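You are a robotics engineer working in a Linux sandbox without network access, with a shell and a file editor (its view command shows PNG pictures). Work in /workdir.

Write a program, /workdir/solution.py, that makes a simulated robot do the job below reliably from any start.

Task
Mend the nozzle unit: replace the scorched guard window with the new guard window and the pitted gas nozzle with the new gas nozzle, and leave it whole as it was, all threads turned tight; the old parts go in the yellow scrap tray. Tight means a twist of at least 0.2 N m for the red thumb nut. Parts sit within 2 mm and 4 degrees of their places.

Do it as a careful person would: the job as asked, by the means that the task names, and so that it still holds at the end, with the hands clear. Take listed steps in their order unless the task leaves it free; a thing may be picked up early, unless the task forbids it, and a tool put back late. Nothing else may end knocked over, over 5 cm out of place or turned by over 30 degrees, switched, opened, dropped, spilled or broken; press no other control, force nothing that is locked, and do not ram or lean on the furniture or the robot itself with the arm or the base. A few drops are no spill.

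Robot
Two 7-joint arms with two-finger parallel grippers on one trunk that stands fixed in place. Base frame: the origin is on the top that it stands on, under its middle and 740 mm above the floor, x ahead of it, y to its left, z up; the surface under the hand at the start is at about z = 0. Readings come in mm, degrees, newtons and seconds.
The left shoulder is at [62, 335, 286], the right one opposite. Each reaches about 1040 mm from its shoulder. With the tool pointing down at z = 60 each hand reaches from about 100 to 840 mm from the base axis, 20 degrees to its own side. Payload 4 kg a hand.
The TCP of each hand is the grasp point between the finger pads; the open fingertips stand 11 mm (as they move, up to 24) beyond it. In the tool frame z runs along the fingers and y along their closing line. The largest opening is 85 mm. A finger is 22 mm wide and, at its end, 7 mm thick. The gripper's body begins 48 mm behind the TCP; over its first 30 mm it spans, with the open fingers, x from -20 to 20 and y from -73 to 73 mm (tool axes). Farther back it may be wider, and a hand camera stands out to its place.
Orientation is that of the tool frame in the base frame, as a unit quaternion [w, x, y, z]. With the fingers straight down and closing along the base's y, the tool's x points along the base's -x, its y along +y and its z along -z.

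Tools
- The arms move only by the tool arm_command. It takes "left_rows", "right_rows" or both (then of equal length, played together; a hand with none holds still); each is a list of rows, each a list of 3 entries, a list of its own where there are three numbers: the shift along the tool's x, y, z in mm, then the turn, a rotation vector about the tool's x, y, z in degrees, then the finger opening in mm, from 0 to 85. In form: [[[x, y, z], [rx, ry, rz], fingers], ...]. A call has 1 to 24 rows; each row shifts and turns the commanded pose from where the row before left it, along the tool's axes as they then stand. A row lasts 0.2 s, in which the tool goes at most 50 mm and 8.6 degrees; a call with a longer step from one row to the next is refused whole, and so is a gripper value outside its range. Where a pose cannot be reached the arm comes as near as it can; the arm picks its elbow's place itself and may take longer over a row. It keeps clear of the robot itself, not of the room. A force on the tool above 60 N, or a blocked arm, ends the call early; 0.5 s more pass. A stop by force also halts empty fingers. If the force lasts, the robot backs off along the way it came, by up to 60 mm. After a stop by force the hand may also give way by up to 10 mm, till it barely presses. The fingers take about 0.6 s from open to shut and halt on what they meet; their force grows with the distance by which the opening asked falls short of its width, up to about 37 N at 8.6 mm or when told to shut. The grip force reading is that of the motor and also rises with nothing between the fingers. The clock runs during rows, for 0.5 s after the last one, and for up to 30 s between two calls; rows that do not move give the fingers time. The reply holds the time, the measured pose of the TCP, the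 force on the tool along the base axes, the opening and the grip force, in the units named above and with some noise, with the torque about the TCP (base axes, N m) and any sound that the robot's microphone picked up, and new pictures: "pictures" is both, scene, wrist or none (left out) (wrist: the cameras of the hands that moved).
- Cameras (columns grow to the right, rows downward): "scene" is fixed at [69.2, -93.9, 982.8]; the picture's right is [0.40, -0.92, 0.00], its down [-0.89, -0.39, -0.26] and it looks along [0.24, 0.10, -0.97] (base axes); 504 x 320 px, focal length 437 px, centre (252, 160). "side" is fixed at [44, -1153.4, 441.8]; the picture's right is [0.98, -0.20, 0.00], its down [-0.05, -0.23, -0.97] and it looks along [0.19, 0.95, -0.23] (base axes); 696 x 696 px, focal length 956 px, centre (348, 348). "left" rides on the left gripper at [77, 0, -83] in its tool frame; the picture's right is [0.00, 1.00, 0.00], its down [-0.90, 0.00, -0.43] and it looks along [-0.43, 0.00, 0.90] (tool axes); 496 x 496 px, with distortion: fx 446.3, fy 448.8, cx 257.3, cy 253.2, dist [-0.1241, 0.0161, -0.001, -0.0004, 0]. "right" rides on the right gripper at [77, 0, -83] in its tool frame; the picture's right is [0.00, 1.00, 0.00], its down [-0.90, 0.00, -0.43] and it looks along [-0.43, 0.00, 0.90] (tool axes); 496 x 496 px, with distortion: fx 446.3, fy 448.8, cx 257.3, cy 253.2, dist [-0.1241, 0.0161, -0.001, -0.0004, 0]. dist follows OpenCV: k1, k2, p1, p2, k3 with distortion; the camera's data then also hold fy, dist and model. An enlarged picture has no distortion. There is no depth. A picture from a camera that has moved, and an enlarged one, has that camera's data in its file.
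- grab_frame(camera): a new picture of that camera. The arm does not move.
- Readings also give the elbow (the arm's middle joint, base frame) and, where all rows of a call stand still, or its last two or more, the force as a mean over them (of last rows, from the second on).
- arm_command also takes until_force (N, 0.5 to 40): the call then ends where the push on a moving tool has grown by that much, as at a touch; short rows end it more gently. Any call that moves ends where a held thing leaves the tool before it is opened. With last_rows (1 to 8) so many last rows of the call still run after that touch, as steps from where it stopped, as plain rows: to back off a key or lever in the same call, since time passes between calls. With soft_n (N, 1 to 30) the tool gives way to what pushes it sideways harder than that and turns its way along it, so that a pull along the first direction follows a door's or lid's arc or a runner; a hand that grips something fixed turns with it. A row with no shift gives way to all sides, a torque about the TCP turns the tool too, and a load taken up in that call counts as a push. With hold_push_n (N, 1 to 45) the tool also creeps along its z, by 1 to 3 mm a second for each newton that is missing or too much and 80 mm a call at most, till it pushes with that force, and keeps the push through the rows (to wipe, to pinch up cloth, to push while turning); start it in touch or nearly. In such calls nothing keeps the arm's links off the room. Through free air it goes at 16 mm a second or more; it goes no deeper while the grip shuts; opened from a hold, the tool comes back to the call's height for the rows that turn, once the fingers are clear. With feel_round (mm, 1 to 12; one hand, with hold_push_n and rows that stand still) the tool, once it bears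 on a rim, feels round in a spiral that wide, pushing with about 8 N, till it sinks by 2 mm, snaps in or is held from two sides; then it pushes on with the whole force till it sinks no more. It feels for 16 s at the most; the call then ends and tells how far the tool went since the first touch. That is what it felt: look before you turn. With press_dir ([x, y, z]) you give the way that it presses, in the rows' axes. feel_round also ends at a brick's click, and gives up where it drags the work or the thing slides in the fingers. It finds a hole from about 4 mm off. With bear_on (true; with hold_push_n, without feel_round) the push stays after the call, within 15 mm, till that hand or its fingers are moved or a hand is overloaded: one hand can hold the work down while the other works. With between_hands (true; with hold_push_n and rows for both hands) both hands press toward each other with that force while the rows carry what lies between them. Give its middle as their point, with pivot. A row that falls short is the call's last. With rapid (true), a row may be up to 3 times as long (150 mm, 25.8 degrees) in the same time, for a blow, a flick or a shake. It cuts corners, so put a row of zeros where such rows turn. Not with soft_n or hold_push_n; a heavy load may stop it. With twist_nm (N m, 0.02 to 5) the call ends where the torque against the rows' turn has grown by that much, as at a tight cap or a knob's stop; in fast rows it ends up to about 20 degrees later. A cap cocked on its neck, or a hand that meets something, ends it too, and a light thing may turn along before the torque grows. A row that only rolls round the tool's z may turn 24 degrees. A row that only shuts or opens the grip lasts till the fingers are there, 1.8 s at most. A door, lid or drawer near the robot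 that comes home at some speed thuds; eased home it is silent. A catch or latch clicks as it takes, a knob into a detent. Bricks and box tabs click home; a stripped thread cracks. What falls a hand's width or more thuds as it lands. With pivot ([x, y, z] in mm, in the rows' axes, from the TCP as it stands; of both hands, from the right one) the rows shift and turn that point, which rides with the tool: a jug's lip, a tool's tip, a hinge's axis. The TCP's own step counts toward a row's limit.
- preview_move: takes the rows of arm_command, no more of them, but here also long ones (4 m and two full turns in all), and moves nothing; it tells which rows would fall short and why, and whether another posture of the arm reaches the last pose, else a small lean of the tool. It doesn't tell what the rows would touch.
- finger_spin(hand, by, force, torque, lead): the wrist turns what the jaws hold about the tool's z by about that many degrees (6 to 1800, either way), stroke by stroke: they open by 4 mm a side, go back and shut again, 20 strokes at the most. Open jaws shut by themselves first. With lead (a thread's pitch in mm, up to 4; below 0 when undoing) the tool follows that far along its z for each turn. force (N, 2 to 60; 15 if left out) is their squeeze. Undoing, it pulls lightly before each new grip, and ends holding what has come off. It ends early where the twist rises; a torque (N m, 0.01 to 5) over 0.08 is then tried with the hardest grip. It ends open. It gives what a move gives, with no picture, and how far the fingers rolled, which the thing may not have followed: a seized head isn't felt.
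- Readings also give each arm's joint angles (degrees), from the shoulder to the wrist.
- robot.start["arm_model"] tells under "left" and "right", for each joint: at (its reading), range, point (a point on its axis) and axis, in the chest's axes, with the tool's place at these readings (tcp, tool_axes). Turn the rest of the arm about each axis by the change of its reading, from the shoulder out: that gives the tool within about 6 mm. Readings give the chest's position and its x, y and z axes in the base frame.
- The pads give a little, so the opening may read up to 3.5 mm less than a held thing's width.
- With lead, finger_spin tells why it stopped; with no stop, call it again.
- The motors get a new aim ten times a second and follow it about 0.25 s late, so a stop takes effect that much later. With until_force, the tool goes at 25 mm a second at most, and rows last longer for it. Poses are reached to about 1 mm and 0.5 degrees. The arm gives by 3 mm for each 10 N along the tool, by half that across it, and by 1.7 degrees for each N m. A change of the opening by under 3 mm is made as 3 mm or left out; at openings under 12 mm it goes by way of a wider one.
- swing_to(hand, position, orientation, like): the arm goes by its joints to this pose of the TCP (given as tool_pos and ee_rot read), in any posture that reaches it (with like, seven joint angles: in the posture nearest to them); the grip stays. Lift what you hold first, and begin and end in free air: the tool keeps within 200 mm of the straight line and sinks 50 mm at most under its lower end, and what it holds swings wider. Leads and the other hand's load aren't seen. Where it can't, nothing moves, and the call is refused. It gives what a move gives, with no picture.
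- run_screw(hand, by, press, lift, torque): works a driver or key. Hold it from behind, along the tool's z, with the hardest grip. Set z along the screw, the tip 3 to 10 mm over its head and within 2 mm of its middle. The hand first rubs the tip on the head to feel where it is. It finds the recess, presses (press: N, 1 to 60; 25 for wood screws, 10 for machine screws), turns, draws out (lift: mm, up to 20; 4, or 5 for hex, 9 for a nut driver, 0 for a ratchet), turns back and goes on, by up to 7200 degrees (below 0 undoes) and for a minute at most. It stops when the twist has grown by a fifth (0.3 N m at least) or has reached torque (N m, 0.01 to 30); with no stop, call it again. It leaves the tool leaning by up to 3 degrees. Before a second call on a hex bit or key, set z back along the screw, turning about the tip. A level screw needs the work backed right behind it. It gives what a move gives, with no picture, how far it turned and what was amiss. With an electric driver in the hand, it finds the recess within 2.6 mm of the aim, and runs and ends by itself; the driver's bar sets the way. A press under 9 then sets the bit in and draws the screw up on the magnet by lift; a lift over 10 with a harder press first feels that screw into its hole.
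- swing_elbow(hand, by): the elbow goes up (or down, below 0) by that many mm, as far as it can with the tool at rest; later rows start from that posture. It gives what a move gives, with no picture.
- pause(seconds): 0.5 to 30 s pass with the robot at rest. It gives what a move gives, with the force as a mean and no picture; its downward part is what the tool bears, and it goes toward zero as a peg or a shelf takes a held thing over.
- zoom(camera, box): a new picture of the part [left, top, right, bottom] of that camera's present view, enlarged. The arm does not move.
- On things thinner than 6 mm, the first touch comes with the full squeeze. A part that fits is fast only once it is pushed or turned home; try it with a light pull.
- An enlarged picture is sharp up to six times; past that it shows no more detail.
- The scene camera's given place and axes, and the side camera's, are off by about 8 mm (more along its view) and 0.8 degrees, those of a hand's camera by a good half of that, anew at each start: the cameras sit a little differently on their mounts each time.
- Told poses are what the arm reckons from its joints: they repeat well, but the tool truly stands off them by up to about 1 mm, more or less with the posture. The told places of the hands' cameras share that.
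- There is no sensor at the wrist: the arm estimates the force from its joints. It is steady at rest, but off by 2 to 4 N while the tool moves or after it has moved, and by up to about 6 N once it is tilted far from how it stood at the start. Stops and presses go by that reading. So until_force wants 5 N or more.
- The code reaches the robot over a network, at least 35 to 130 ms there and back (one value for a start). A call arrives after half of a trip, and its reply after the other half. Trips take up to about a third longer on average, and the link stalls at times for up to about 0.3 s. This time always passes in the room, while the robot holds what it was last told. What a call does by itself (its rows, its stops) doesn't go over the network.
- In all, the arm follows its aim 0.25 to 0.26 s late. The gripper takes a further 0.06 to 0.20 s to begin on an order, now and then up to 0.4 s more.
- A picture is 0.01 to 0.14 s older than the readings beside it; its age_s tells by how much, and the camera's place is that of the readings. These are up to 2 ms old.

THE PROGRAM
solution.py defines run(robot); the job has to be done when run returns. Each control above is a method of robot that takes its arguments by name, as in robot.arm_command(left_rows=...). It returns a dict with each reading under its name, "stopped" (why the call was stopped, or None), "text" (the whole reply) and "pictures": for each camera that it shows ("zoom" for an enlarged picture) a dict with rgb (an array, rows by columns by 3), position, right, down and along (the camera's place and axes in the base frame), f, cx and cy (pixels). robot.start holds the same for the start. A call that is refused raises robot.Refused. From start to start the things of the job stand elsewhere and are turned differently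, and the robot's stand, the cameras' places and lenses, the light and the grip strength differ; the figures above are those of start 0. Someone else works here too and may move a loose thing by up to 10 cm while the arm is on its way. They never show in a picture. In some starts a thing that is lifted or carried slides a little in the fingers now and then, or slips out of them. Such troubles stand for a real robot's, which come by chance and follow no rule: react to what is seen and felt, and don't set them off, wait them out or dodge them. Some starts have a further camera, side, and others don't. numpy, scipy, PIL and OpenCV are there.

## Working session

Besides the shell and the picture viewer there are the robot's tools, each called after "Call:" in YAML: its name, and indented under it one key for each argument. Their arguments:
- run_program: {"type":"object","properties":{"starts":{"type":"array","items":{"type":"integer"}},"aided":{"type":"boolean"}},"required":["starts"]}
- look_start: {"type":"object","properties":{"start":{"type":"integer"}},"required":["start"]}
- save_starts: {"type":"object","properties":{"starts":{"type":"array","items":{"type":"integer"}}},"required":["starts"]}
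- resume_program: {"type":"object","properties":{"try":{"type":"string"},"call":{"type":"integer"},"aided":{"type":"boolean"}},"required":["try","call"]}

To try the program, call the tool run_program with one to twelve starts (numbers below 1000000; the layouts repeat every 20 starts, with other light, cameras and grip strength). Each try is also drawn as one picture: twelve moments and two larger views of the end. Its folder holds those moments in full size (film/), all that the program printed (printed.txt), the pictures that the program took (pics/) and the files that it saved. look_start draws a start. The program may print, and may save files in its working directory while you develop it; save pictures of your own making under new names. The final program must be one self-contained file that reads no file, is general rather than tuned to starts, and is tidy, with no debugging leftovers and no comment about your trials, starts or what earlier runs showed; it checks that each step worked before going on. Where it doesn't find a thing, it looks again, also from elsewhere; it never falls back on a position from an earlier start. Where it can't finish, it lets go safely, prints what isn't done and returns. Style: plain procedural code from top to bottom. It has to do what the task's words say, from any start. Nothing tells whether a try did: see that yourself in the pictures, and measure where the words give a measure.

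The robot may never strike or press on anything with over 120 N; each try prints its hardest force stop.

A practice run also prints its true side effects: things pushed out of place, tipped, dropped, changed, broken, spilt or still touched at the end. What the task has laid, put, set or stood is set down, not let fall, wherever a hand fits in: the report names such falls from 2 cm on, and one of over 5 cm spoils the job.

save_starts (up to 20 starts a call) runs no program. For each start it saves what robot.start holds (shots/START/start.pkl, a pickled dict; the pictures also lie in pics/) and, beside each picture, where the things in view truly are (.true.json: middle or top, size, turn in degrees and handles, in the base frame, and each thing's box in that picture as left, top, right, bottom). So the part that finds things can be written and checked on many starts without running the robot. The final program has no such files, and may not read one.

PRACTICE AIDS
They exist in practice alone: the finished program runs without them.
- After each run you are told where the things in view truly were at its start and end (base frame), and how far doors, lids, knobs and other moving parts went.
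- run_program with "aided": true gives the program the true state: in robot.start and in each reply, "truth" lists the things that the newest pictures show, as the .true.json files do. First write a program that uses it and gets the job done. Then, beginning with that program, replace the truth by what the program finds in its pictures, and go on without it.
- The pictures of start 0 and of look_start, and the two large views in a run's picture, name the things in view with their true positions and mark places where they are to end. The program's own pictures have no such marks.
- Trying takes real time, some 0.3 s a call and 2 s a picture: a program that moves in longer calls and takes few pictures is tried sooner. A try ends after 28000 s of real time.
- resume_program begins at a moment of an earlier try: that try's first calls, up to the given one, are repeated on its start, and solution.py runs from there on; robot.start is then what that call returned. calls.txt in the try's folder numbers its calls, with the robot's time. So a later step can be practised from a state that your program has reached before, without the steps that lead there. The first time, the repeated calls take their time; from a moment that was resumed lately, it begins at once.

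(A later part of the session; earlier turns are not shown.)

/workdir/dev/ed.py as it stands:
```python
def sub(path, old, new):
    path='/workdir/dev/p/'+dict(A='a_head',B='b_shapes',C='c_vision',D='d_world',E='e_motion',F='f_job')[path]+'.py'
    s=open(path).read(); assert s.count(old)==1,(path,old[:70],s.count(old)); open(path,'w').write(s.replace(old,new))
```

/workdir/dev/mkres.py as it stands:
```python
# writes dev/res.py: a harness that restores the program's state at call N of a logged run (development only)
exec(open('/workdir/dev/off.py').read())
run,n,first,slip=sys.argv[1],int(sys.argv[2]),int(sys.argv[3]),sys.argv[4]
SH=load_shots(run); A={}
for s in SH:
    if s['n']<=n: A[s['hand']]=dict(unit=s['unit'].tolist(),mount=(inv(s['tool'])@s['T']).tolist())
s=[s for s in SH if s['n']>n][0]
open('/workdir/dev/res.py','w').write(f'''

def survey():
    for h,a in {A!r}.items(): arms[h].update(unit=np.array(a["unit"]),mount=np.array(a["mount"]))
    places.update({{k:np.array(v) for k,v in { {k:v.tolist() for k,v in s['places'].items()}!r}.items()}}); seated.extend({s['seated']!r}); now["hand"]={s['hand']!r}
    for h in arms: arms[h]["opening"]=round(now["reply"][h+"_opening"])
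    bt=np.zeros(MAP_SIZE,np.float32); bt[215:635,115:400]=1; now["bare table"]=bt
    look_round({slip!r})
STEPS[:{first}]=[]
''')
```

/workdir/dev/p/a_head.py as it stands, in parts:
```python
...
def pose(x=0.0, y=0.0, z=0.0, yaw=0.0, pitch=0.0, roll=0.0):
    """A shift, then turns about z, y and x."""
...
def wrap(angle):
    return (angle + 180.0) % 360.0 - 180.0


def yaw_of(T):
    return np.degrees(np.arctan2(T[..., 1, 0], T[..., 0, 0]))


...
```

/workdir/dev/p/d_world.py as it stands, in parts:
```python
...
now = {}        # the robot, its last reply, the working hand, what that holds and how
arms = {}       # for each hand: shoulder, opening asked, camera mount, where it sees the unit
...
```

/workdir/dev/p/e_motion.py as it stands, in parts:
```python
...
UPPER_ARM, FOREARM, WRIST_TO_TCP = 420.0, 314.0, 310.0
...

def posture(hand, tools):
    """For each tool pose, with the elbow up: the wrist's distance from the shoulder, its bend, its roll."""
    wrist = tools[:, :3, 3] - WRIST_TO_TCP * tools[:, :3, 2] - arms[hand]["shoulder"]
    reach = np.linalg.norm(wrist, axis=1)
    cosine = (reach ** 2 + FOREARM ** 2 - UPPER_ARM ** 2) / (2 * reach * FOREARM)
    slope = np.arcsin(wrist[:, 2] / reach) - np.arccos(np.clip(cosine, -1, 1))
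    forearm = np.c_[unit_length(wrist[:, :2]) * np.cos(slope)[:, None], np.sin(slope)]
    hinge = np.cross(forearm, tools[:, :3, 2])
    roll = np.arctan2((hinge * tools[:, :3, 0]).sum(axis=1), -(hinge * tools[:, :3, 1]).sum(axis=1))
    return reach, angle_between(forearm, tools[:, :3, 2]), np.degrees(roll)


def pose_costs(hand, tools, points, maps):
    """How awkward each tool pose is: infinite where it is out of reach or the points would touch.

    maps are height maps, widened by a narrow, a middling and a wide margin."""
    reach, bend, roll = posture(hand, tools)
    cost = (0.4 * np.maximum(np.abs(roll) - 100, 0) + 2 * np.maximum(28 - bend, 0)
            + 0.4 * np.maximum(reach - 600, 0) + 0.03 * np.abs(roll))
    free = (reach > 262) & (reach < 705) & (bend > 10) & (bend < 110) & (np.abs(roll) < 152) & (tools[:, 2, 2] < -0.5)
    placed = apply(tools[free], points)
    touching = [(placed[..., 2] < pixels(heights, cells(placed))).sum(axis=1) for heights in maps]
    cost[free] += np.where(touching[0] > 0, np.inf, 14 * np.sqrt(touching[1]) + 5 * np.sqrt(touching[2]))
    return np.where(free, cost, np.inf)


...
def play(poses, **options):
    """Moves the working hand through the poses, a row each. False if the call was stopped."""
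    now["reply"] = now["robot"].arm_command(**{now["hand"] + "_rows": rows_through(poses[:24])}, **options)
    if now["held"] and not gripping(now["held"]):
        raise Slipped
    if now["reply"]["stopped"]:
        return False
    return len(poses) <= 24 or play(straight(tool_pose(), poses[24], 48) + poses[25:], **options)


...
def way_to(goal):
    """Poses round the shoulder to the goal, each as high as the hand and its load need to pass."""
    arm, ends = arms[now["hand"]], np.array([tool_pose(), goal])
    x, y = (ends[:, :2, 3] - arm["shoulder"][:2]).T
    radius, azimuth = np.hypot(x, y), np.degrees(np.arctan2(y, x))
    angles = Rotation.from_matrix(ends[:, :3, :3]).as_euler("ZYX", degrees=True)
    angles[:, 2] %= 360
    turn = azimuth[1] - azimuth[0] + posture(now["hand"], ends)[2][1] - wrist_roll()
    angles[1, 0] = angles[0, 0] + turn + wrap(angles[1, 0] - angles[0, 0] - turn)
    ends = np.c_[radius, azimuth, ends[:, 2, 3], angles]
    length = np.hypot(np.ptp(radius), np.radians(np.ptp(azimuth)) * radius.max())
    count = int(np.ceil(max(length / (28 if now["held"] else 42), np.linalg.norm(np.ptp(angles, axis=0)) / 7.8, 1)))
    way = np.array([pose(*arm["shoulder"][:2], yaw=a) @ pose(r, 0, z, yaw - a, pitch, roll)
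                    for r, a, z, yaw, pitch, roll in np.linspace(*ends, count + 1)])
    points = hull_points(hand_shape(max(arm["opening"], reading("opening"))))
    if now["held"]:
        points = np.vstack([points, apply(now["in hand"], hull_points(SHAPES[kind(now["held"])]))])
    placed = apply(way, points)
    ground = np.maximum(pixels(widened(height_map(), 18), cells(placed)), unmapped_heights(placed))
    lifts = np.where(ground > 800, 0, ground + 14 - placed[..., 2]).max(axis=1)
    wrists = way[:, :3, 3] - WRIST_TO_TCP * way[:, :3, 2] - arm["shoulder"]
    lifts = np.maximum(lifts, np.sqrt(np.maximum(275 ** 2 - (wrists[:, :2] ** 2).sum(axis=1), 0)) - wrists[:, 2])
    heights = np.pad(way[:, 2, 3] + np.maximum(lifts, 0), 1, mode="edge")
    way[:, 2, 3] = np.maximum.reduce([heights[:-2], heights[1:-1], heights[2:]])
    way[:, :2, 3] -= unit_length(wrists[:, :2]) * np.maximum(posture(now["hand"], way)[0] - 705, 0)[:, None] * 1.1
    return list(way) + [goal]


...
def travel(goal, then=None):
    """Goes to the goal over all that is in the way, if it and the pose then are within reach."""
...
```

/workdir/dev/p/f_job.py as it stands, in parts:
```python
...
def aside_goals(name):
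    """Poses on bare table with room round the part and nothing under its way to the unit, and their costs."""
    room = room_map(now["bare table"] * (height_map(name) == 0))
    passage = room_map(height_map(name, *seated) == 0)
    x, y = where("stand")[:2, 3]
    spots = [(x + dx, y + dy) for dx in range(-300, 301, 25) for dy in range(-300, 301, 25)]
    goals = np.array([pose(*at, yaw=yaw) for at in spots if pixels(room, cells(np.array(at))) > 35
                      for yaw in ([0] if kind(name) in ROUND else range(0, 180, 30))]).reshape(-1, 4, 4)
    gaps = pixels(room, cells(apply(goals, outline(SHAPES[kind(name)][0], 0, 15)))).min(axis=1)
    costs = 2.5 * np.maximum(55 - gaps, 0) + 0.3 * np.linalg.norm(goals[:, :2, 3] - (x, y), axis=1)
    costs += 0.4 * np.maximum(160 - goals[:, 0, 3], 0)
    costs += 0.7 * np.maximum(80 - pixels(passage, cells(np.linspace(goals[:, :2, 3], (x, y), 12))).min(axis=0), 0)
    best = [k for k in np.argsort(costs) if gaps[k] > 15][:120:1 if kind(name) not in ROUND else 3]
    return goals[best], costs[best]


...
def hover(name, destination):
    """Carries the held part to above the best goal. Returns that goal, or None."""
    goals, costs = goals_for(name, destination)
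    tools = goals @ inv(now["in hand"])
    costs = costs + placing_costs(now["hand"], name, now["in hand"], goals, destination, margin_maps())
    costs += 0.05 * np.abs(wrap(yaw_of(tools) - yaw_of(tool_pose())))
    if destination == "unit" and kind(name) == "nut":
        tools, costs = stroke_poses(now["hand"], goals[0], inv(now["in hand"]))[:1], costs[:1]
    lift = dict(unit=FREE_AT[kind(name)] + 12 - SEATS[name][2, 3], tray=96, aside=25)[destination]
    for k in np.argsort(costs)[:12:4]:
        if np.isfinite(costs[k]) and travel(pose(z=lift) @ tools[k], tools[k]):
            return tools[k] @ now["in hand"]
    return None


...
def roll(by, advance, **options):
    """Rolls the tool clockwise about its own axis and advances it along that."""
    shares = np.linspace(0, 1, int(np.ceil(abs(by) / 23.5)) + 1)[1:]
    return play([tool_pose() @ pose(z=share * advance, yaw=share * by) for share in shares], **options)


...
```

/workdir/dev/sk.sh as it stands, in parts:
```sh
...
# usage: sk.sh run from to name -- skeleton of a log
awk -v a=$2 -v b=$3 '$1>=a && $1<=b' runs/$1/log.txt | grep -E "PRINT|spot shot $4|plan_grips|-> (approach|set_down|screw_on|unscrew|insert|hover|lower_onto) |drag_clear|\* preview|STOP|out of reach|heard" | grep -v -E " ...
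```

```bash
cd /workdir; f(){ awk -v a=$2 -v b=$3 '$1>=a && $1<=b' runs/$1/log.txt | grep -E "spot shot $4|PRINT|plan_grips|-> (approach|screw_on|line_up|set_down) |take |hold_push|preview|measure_held|on_thread" | sed -E 's/ +/ /g; s/arm_comma //; s/\x27//g; s/j7.*//; s/cpu.*//; s/^ ?([0-9]+) [0-9.]+/\1/' | cut -c1-140 | uniq; }; f 032_start307 371 456 "second nut" | head -40; echo; f 032_start316 371 457 "second nut" | head -14; echo;  f 032_start302 79 215 "first nut" | head -30
```

```text
371 PRINT the second nut slipped out of the fingers
376 spot shot second nut -> True <109.7 155.9 -0.0|115.7 -0.0 -0.0>ERR [ 0.7 -0.1 -0. ] yaw 0.0 tilt 180 
385 plan_grips second nut unit -> ((right,<0.0 -0.0 27.0|-130.0 0.0 -180.0>),(right,<0.0 0.0 27.0|-40.0 0.0 180.0>),(right,<0.0 0.0 27.0|-10
389 spot shot second nut -> True <109.7 154.7 16.0|115.7 -0.0 -180.0>ERR [ 0.7 -1.3 -0. ] yaw 0.0 tilt 180 
389 -> approach False 
389 plan_grips second nut unit -> () 
389 plan_grips second nut aside -> ((right,<2.1 -11.8 -10.5|-80.0 -40.0 -0.0>),(right,<6.0 -10.4 -10.5|-60.0 -40.0 -0.0>),(right,<2.1 11.8 -
391 * preview right hand would fall short: row 8, 9, 10, 11, 12, 13, 14, 15, 16, 17 (row 8: the arm would meet the other arm; short by 0.0 m
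393 * preview right hand would fall short: row 9, 10, 11, 12, 13, 14, 15, 16, 17 (row 9: the arm would meet the robots body; short by 1.0 mm
393 -> approach False 
393 plan_grips second nut unit -> () 
393 plan_grips second nut aside -> ((right,<2.1 -11.8 -10.5|-80.0 -40.0 -0.0>),(right,<6.0 -10.4 -10.5|-60.0 -40.0 -0.0>),(right,<2.1 11.8 -
395 * preview right hand would fall short: row 8, 9, 10, 11, 12, 13, 14, 15, 16 (row 8: the arm would meet the other arm; short by 1.0 mm an
397 * preview right hand would fall short: row 8, 9, 10, 11, 12, 13, 14, 15, 16 (row 8: the arm would meet the other arm; short by 1.0 mm an
397 -> approach False 
397 plan_grips second nut unit -> () 
397 plan_grips second nut aside -> ((right,<2.1 -11.8 -10.5|-80.0 -40.0 -0.0>),(right,<6.0 -10.4 -10.5|-60.0 -40.0 -0.0>),(right,<2.1 11.8 -
399 * preview right hand would fall short: row 8, 9, 10, 11, 12, 13, 14, 15, 16 (row 8: the arm would meet the other arm; short by 1.0 mm an
401 * preview right hand would fall short: row 8, 9, 10, 11, 12, 13, 14, 15, 16 (row 8: the arm would meet the other arm; short by 1.0 mm an
401 -> approach False 
401 plan_grips second nut unit -> () 
401 plan_grips second nut aside -> ((right,<2.1 -11.8 -10.5|-80.0 -40.0 -0.0>),(right,<6.0 -10.4 -10.5|-60.0 -40.0 -0.0>),(right,<2.1 11.8 -
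401 PRINT the second nut cant be gripped where it lies and is dragged clear
403 * preview right hand would fall short: row 7, 8, 9, 10, 11, 12, 13, 14, 15 (row 7: the arm would meet the other arm; short by 4.0 mm and
405 * preview right hand would fall short: row 7, 8, 9, 10, 11, 12, 13, 14, 15 (row 7: the arm would meet the other arm; short by 4.0 mm and
409 spot shot second nut -> True <109.9 155.1 16.0|115.7 0.0 180.0>ERR [ 0.9 -0.9 -0. ] yaw 0.0 tilt 180 
418 plan_grips second nut unit -> () 
418 plan_grips second nut aside -> ((right,<2.1 -11.8 -10.5|-80.0 -40.0 -0.0>),(right,<9.2 -7.7 -10.5|-40.0 -40.0 -0.0>),(right,<2.1 11.8 -1
426 -> approach True 
427 take second nut <2.1 11.8 -10.5|80.0 -40.0 -0.0> -> None <-0.0 -10.5 -10.6|-90.0 -40.0 -0.0> 
429 measure_held shot -> True <0.1 -10.6 -10.6|-90.1 -40.0 0.1> 
429 -> line_up None 
429 -> screw_on False 
429 -> line_up None 
429 -> screw_on False 
430 * preview right hand would fall short: row 8, 10, 11, 12, 13, 14, 15 (row 8: the arm would meet the robots body; short by 3.0 mm and 7.0
432 * preview right hand would fall short: row 8, 10, 11, 12, 13, 14, 15 (row 8: the arm would meet the robots body; short by 3.0 mm and 8.0
433 * preview right hand would fall short: row 4, 5, 6, 7, 8, 9, 10, 11, 12, 13, 14 (row 4: the arm would meet the other arm; short by 5.0 m
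435 * preview right hand would fall short: row 4, 5, 6, 7, 8, 9, 10, 11, 12, 13, 14 (row 4: the arm would meet the other arm; short by 5.0 m
436 * preview right hand would fall short: row 4, 5, 6, 7, 8, 9, 10, 11, 12, 13, 14, 15 (row 4: the arm would meet the other arm; short by 5

371 PRINT the second nut slipped out of the fingers
376 spot shot second nut -> True <171.1 -125.1 16.0|-125.3 0.0 -180.0>ERR [-0.9 0.9 -4. ] yaw 0.0 tilt 163 
388 plan_grips second nut unit -> () 
388 plan_grips second nut aside -> ((left,<7.7 9.2 -10.5|50.0 -40.0 -0.0>),(left,<10.4 6.0 -10.5|30.0 -40.0 -0.0>),(left,<7.7 9.2 -10.5|-130
399 spot shot second nut -> True <124.8 -78.2 16.0|-125.3 -0.0 -180.0>ERR [-1.2 -0.2 -0. ] yaw 0.0 tilt 180 
400 -> approach False 
400 plan_grips second nut unit -> () 
400 plan_grips second nut aside -> ((left,<11.8 2.1 -10.5|10.0 -40.0 -0.0>),(left,<0.0 -0.0 -9.0|60.0 0.0 -0.0>),(left,<-0.0 -0.0 -9.0|-40.0
408 -> approach True 
409 take second nut <11.8 2.1 -10.5|10.0 -40.0 -0.0> -> None <-0.0 -11.9 -10.7|-90.0 -40.0 -0.0> 
411 measure_held shot -> True <-0.1 -11.8 -10.7|-90.0 -39.8 0.0> 
411 -> line_up None 
411 -> screw_on False 
411 -> line_up None 

79 PRINT the first nut slipped out of the fingers
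84 spot shot first nut -> True <172.9 -15.1 13.5|61.0 0.0 -90.0>ERR [-0.1 -1.2 -0.5] yaw 0.0 tilt 90 
93 plan_grips first nut aside -> () 
93 PRINT the first nut cant be gripped where it lies and is dragged clear
104 * L 18 {hold_push_n: 10} <158.4 -82.4 25.6|-0.1 -12.1 -179.8> o 0.0 F [ 0.8 6.4 11.3] Tz 0.04 
109 spot shot first nut -> True <171.2 -16.5 13.5|63.3 -0.0 -90.0>ERR [-0.9 0.1 -0.5] yaw 0.0 tilt 90 
118 plan_grips first nut aside -> () 
118 PRINT the first nut cant be gripped where it lies and is dragged clear
124 * L 18 {hold_push_n: 10} <156.6 -84.2 25.7|0.2 -12.2 -179.8> o 0.0 F [0.9 5.4 9.4] Tz 0.01 
129 spot shot first nut -> True <168.3 -20.3 13.5|72.2 -0.0 -90.0>ERR [-0.3 0.2 -0.5] yaw 0.0 tilt 90 
138 plan_grips first nut aside -> () 
138 PRINT the first nut cant be gripped where it lies and is dragged clear
144 * L 18 {hold_push_n: 10} <154.3 -90.2 25.9|-0.0 -12.3 -179.8> o 0.0 F [0.4 5.7 8.3] Tz -0.07 
149 spot shot first nut -> True <165.4 -30.3 13.5|73.5 -0.0 -90.0>ERR [-0.3 -0. -0.5] yaw 0.0 tilt 90 
158 plan_grips first nut aside -> () 
158 PRINT the first nut cant be gripped where it lies and is dragged clear
164 * L 18 {hold_push_n: 10} <150.8 -99.7 25.8|0.0 -12.4 180.0> o 0.0 F [0.9 4.1 8. ] Tz 0.13 
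169 spot shot first nut -> True <162.5 -40.5 13.5|74.6 0.0 -90.0>ERR [-0.2 -0.3 -0.5] yaw 0.0 tilt 90 
178 plan_grips first nut aside -> () 
178 PRINT the first nut cant be gripped where it lies and is dragged clear
185 * L 18 {hold_push_n: 10} <147.4 -104.9 25.7|-160.5 11.8 179.8> o 0.0 F [-1. 7.7 12.6] Tz -0.06 
190 spot shot first nut -> True <156.6 -62.4 13.5|74.1 0.0 -90.0>ERR [-0. -0.2 -0.5] yaw 0.0 tilt 90 
199 plan_grips first nut aside -> ((left,<-6.4 -17.6 14.3|-110.0 -90.0 0.0>)) 
207 -> approach True 
208 take first nut <-6.4 -17.6 14.3|-110.0 -90.0 0.0> -> None <0.0 -19.7 14.6|-90.0 -90.0 0.0> 
210 measure_held shot -> True <-0.1 -19.6 14.6|-74.4 -90.0 -15.6> 
213 measure_held shot -> True <-0.1 -19.5 14.5|-84.0 -89.9 -6.0> 
```

```bash
cd /workdir; f(){ awk -v a=$2 -v b=$3 '$1>=a && $1<=b' runs/$1/log.txt | grep -E "PRINT|-> (hover|set_down) |\* [LR] |preview" | sed -E 's/ +/ /g; s/arm_comma //; s/\x27//g; s/F \[.*el/el/; s/cpu.*//; s/^ ?([0-9]+) [0-9.]+/\1/; s/hand would fall short: (row [0-9]+)[0-9, ]*/\1 /; s/; short by.*//' | cut -c1-130 | uniq; }; f 032_start316 409 457 | awk 'NR<12 || NR>48'; echo;  f 032_start307 427 456 | awk 'NR<8 || NR>30'
```

```text
409 * L 1 <116.4 -87.6 26.7|-135.4 39.8 179.9> o 27.5 el 116,-41,476 
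410 * L 2 <116.3 -87.6 42.0|-135.4 39.7 179.9> o 27.5 el 117,-36,486 
411 * L 1 {pictures: wrist} <116.4 -87.5 41.6|-135.4 39.8 179.9> o 27.5 el 116,-36,486 
411 -> hover None 
413 * L 18 <54.2 -173.5 49.8|170.0 -50.4 -180.0> o 27.5 el 393,74,316 
413 -> hover <43.7 -171.6 13.5|80.0 0.0 -90.0> 
414 * L 1 {pictures: wrist} <54.5 -173.3 50.3|170.0 -50.2 -180.0> o 27.5 el 393,74,317 
415 * L 4 {until_force: 9} <54.5 -174.1 35.2|170.0 -50.4 -180.0> o 27.5 el 393,73,303 
416 * L 8 {until_force: 6} <55.0 -174.0 27.0|169.9 -50.3 -179.8> o 27.5 el 393,72,299 STOP stopped in row 6 (left hand): the force
417 * L 1 <55.0 -173.9 26.9|170.0 -50.4 -180.0> o 38.3 el 393,72,299 
418 * L 3 <54.1 -173.2 93.2|170.1 -50.1 -179.9> o 38.3 el 392,78,343 
451 * preview left row 12 (row 12: the arm would meet the robots body
452 * preview left row 11 (row 11: the arm would meet the robots body
453 * L swing_elb 0 {by: 300} <18.5 -169.3 43.7|168.9 33.1 -179.8> o 27.5 el 39,-15,526 
454 * preview left row 11 (row 11: the arm would meet the robots body
455 * preview left row 11 (row 11: the arm would meet the robots body
456 * L swing_elb 0 {by: 300} <18.5 -169.4 43.7|168.9 33.1 -179.8> o 27.5 el 39,-15,526 
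457 * preview left row 11 (row 11: the arm would meet the robots body
457 -> hover None 
457 -> set_down False 
457 PRINT stopped: the second nut could not be put where it belongs
457 PRINT not done: second nut to unit

427 * R 1 <120.5 163.6 26.6|35.6 39.9 -179.4> o 27.8 el 129,59,430 
428 * R 2 <120.7 164.0 42.5|35.6 39.9 -179.6> o 27.8 el 127,56,440 
429 * R 1 {pictures: wrist} <120.5 164.0 41.9|35.6 39.9 -179.6> o 27.8 el 127,56,439 
429 -> hover None 
430 * preview right row 8 (row 8: the arm would meet the robots body
431 * R swing_elb 0 {by: 300} <120.5 164.1 42.0|35.6 40.0 -179.5> o 27.8 el 143,51,445 
432 * preview right row 8 (row 8: the arm would meet the robots body
452 * R swing_elb 0 {by: 300} <120.7 163.9 41.8|35.6 40.0 -179.5> o 27.8 el 172,41,452 
453 * preview right row 4 (row 4: the arm would meet the other arm
454 * preview right row 4 (row 4: the arm would meet the other arm
455 * R swing_elb 0 {by: 300} <120.7 163.9 41.8|35.6 40.0 -179.5> o 27.8 el 172,41,452 
456 * preview right row 4 (row 4: the arm would meet the other arm
456 -> hover None 
456 -> set_down False 
456 PRINT stopped: the second nut could not be put where it belongs
456 PRINT not done: second nut to unit
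```

```bash
cd /workdir; cp -r dev/p dev/p_v6c; python3 - <<'E'
exec(open('/workdir/dev/ed.py').read())
sub('E','''def posture(hand, tools):
    """For each tool pose, with the elbow up: the wrist's distance from the shoulder, its bend, its roll."""
    wrist = tools[:, :3, 3] - WRIST_TO_TCP * tools[:, :3, 2] - arms[hand]["shoulder"]
''','''def wrists_of(tools):
    return tools[:, :3, 3] - WRIST_TO_TCP * tools[:, :3, 2]


def posture(hand, tools):
    """For each tool pose, with the elbow up: the wrist's distance from the shoulder, its bend, its roll."""
    wrist = wrists_of(tools) - arms[hand]["shoulder"]
''')
sub('E','''            + 0.4 * np.maximum(reach - 600, 0) + 0.03 * np.abs(roll))
''','''            + 0.4 * np.maximum(reach - 600, 0) + 0.03 * np.abs(roll))
    x, y, _ = wrists_of(tools).T
    across = np.clip(-y * np.sign(arms[hand]["shoulder"][1]), 0, 100)
    cost += 3 * np.maximum(60 + across - x, 0) * (across > 0)       # the arm has to pass the robot's post
''')
sub('E','''    wrists = way[:, :3, 3] - WRIST_TO_TCP * way[:, :3, 2] - arm["shoulder"]
''','''    wrists = wrists_of(way) - arm["shoulder"]
''')
sub('F','''    for k in np.argsort(costs)[:12:4]:
        if np.isfinite(costs[k]) and travel(pose(z=lift) @ tools[k], tools[k]):
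            return tools[k] @ now["in hand"]
    return None
''','''    for _ in range(8):
        k = costs.argmin()
        if np.isfinite(costs[k]) and travel(pose(z=lift) @ tools[k], tools[k]):
            return tools[k] @ now["in hand"]
        near = np.linalg.norm(wrists_of(tools) - wrists_of(tools)[k], axis=1) < 100
        costs[near & (np.abs(wrap(yaw_of(tools) - yaw_of(tools[k]))) < 30)] = np.inf
    return None
''')
sub('F','''    costs += 0.4 * np.maximum(160 - goals[:, 0, 3], 0)
''','''    costs += 0.4 * np.maximum(160 - goals[:, 0, 3], 0) + 3 * np.maximum(110 - goals[:, 0, 3], 0)
''')
E
grep -n "costs.argmin()" dev/p/f_job.py; python3 dev/mkres.py 032_start307 373 11 "second nut"; python3 dev/build.py dbg.py res.py; awk '$1>=371 && $1<=374' runs/032_start307/log.txt | cut -c1-110 | head -6;  awk '$1>=371 && $1<=374' runs/032_start316/log.txt | cut -c1-110 | head -6
```

```text
358:        k = costs.argmin()
1659 lines
371  730.0           * R arm_comma 1  <183.4 86.7 165.9|-154.3 -0.3 179.6> o 0.0 F [ 0.  -1.3  0.3] Tz 0.06 j7
371  730.0   PRINT the second nut slipped out of the fingers
372  731.2   * R arm_comma 3  <183.3 86.7 166.0|-154.3 -0.3 179.6> o 0.0 F [-0.1 -1.3  0.4] Tz 0.06 j7 88 el 3
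373  732.4   * R arm_comma 1  <183.4 86.7 166.0|-154.3 -0.3 179.6> o 38.1 F [-0.1 -1.3  0.3] Tz 0.06 j7 88 el 
373  732.4   find second nut
373  732.4     look_over (183.46,86.90,0) 240
371  673.5           * L arm_comma 1  <144.1 -138.8 91.4|-35.3 0.1 180.0> o 0.0 F [-0.6 -1.6  0. ] Tz 0.02 j7 
371  673.5   PRINT the second nut slipped out of the fingers
372  674.6   * L arm_comma 3  <144.1 -138.8 91.4|-35.3 0.1 180.0> o 0.0 F [-0.6 -1.6  0. ] Tz 0.01 j7 -59 el 1
373  675.8   * L arm_comma 1  <144.1 -138.8 91.4|-35.3 0.1 180.0> o 38.0 F [-0.6 -1.6  0. ] Tz 0.02 j7 -59 el 
373  675.8   find second nut
373  675.8     look_over (143.45,-138.36,0) 240
```

```bash
cd /workdir; ls; ls dev; wc -l dev/p/*; cat dev/build.py; cat dev/mkres.py
```

```text
dev
pics
runs
shots
solution.py
start0
a.png
b.png
build.py
cal.pkl
cases.pkl
chain.py
cov.py
dbg.py
e1.py
e2.py
e3.py
e4.py
e5.py
ed.py
ev.py
fake.py
final_v5.py
inj.py
inj_b.py
inj_n.py
inj_r.py
lg.sh
lib0.py
lib1.py
mk.py
mkres.py
mont.py
off.py
p
p_v1
p_v2
p_v3
p_v4
p_v5
p_v6a
p_v6b
p_v6c
res.py
scenes0.png
scenes1.png
sk.sh
summ.py
t1.py
t10.py
t11.py
t12.py
t13.py
t14.py
t15.py
t16.py
t17.py
t18.py
t19.py
t2.py
t20.py
t21.py
t22.py
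t23.py
t24.py
t25.py
t26.py
t27.py
t28.py
t29.py
t2b.py
t2c.py
t3.py
t30.py
t31.py
t4.py
t5.py
t6.py
t7.py
t8.py
t9.py
tq.py
v1.py
view.py
   59 dev/p/a_head.py
  135 dev/p/b_shapes.py
  185 dev/p/c_vision.py
  199 dev/p/d_world.py
  366 dev/p/e_motion.py
  617 dev/p/f_job.py
 1561 total
import sys,glob
s=''.join(open(f).read() for f in sorted(glob.glob('/workdir/dev/p/*.py')))
if len(sys.argv)>1: s+=''.join(open('/workdir/dev/'+f).read() for f in sys.argv[1:])
open('/workdir/solution.py','w').write(s); print(len(s.split('\n')),'lines')
# writes dev/res.py: a harness that restores the program's state at call N of a logged run (development only)
exec(open('/workdir/dev/off.py').read())
run,n,first,slip=sys.argv[1],int(sys.argv[2]),int(sys.argv[3]),sys.argv[4]
SH=load_shots(run); A={}
for s in SH:
    if s['n']<=n: A[s['hand']]=dict(unit=s['unit'].tolist(),mount=(inv(s['tool'])@s['T']).tolist())
s=[s for s in SH if s['n']>n][0]
open('/workdir/dev/res.py','w').write(f'''

def survey():
    for h,a in {A!r}.items(): arms[h].update(unit=np.array(a["unit"]),mount=np.array(a["mount"]))
    places.update({{k:np.array(v) for k,v in { {k:v.tolist() for k,v in s['places'].items()}!r}.items()}}); seated.extend({s['seated']!r}); now["hand"]={s['hand']!r}
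    for h in arms: arms[h]["opening"]=round(now["reply"][h+"_opening"])
    bt=np.zeros(MAP_SIZE,np.float32); bt[215:635,115:400]=1; now["bare table"]=bt
    look_round({slip!r})
STEPS[:{first}]=[]
''')
```

```bash
cd /workdir; diff -ru dev/p_v6c dev/p
```

```text
diff -ru dev/p_v6c/e_motion.py dev/p/e_motion.py
--- dev/p_v6c/e_motion.py	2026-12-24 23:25:04.513599520 +0000
+++ dev/p/e_motion.py	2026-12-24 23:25:04.546152596 +0000
@@ -49,9 +49,13 @@
     return np.vstack(rims + [filling(shape, 200)])
 
 
+def wrists_of(tools):
+    return tools[:, :3, 3] - WRIST_TO_TCP * tools[:, :3, 2]
+
+
 def posture(hand, tools):
     """For each tool pose, with the elbow up: the wrist's distance from the shoulder, its bend, its roll."""
-    wrist = tools[:, :3, 3] - WRIST_TO_TCP * tools[:, :3, 2] - arms[hand]["shoulder"]
+    wrist = wrists_of(tools) - arms[hand]["shoulder"]
     reach = np.linalg.norm(wrist, axis=1)
     cosine = (reach ** 2 + FOREARM ** 2 - UPPER_ARM ** 2) / (2 * reach * FOREARM)
     slope = np.arcsin(wrist[:, 2] / reach) - np.arccos(np.clip(cosine, -1, 1))
@@ -68,6 +72,9 @@
     reach, bend, roll = posture(hand, tools)
     cost = (0.4 * np.maximum(np.abs(roll) - 100, 0) + 2 * np.maximum(28 - bend, 0)
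             + 0.4 * np.maximum(reach - 600, 0) + 0.03 * np.abs(roll))
+    x, y, _ = wrists_of(tools).T
+    across = np.clip(-y * np.sign(arms[hand]["shoulder"][1]), 0, 100)
+    cost += 3 * np.maximum(60 + across - x, 0) * (across > 0)       # the arm has to pass the robot's post
     free = (reach > 262) & (reach < 705) & (bend > 10) & (bend < 110) & (np.abs(roll) < 152) & (tools[:, 2, 2] < -0.5)
     placed = apply(tools[free], points)
     touching = [(placed[..., 2] < pixels(heights, cells(placed))).sum(axis=1) for heights in maps]
@@ -173,7 +180,7 @@
     placed = apply(way, points)
     ground = np.maximum(pixels(widened(height_map(), 18), cells(placed)), unmapped_heights(placed))
     lifts = np.where(ground > 800, 0, ground + 14 - placed[..., 2]).max(axis=1)
-    wrists = way[:, :3, 3] - WRIST_TO_TCP * way[:, :3, 2] - arm["shoulder"]
+    wrists = wrists_of(way) - arm["shoulder"]
     lifts = np.maximum(lifts, np.sqrt(np.maximum(275 ** 2 - (wrists[:, :2] ** 2).sum(axis=1), 0)) - wrists[:, 2])
     heights = np.pad(way[:, 2, 3] + np.maximum(lifts, 0), 1, mode="edge")
     way[:, 2, 3] = np.maximum.reduce([heights[:-2], heights[1:-1], heights[2:]])
diff -ru dev/p_v6c/f_job.py dev/p/f_job.py
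--- dev/p_v6c/f_job.py	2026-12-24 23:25:04.513668370 +0000
+++ dev/p/f_job.py	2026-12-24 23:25:04.547886265 +0000
@@ -47,7 +47,7 @@
                       for yaw in ([0] if kind(name) in ROUND else range(0, 180, 30))]).reshape(-1, 4, 4)
     gaps = pixels(room, cells(apply(goals, outline(SHAPES[kind(name)][0], 0, 15)))).min(axis=1)
     costs = 2.5 * np.maximum(55 - gaps, 0) + 0.3 * np.linalg.norm(goals[:, :2, 3] - (x, y), axis=1)
-    costs += 0.4 * np.maximum(160 - goals[:, 0, 3], 0)
+    costs += 0.4 * np.maximum(160 - goals[:, 0, 3], 0) + 3 * np.maximum(110 - goals[:, 0, 3], 0)
     costs += 0.7 * np.maximum(80 - pixels(passage, cells(np.linspace(goals[:, :2, 3], (x, y), 12))).min(axis=0), 0)
     best = [k for k in np.argsort(costs) if gaps[k] > 15][:120:1 if kind(name) not in ROUND else 3]
     return goals[best], costs[best]
@@ -354,9 +354,12 @@
     if destination == "unit" and kind(name) == "nut":
         tools, costs = stroke_poses(now["hand"], goals[0], inv(now["in hand"]))[:1], costs[:1]
     lift = dict(unit=FREE_AT[kind(name)] + 12 - SEATS[name][2, 3], tray=96, aside=25)[destination]
-    for k in np.argsort(costs)[:12:4]:
+    for _ in range(8):
+        k = costs.argmin()
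         if np.isfinite(costs[k]) and travel(pose(z=lift) @ tools[k], tools[k]):
             return tools[k] @ now["in hand"]
+        near = np.linalg.norm(wrists_of(tools) - wrists_of(tools)[k], axis=1) < 100
+        costs[near & (np.abs(wrap(yaw_of(tools) - yaw_of(tools[k]))) < 30)] = np.inf
     return None
 
 
```

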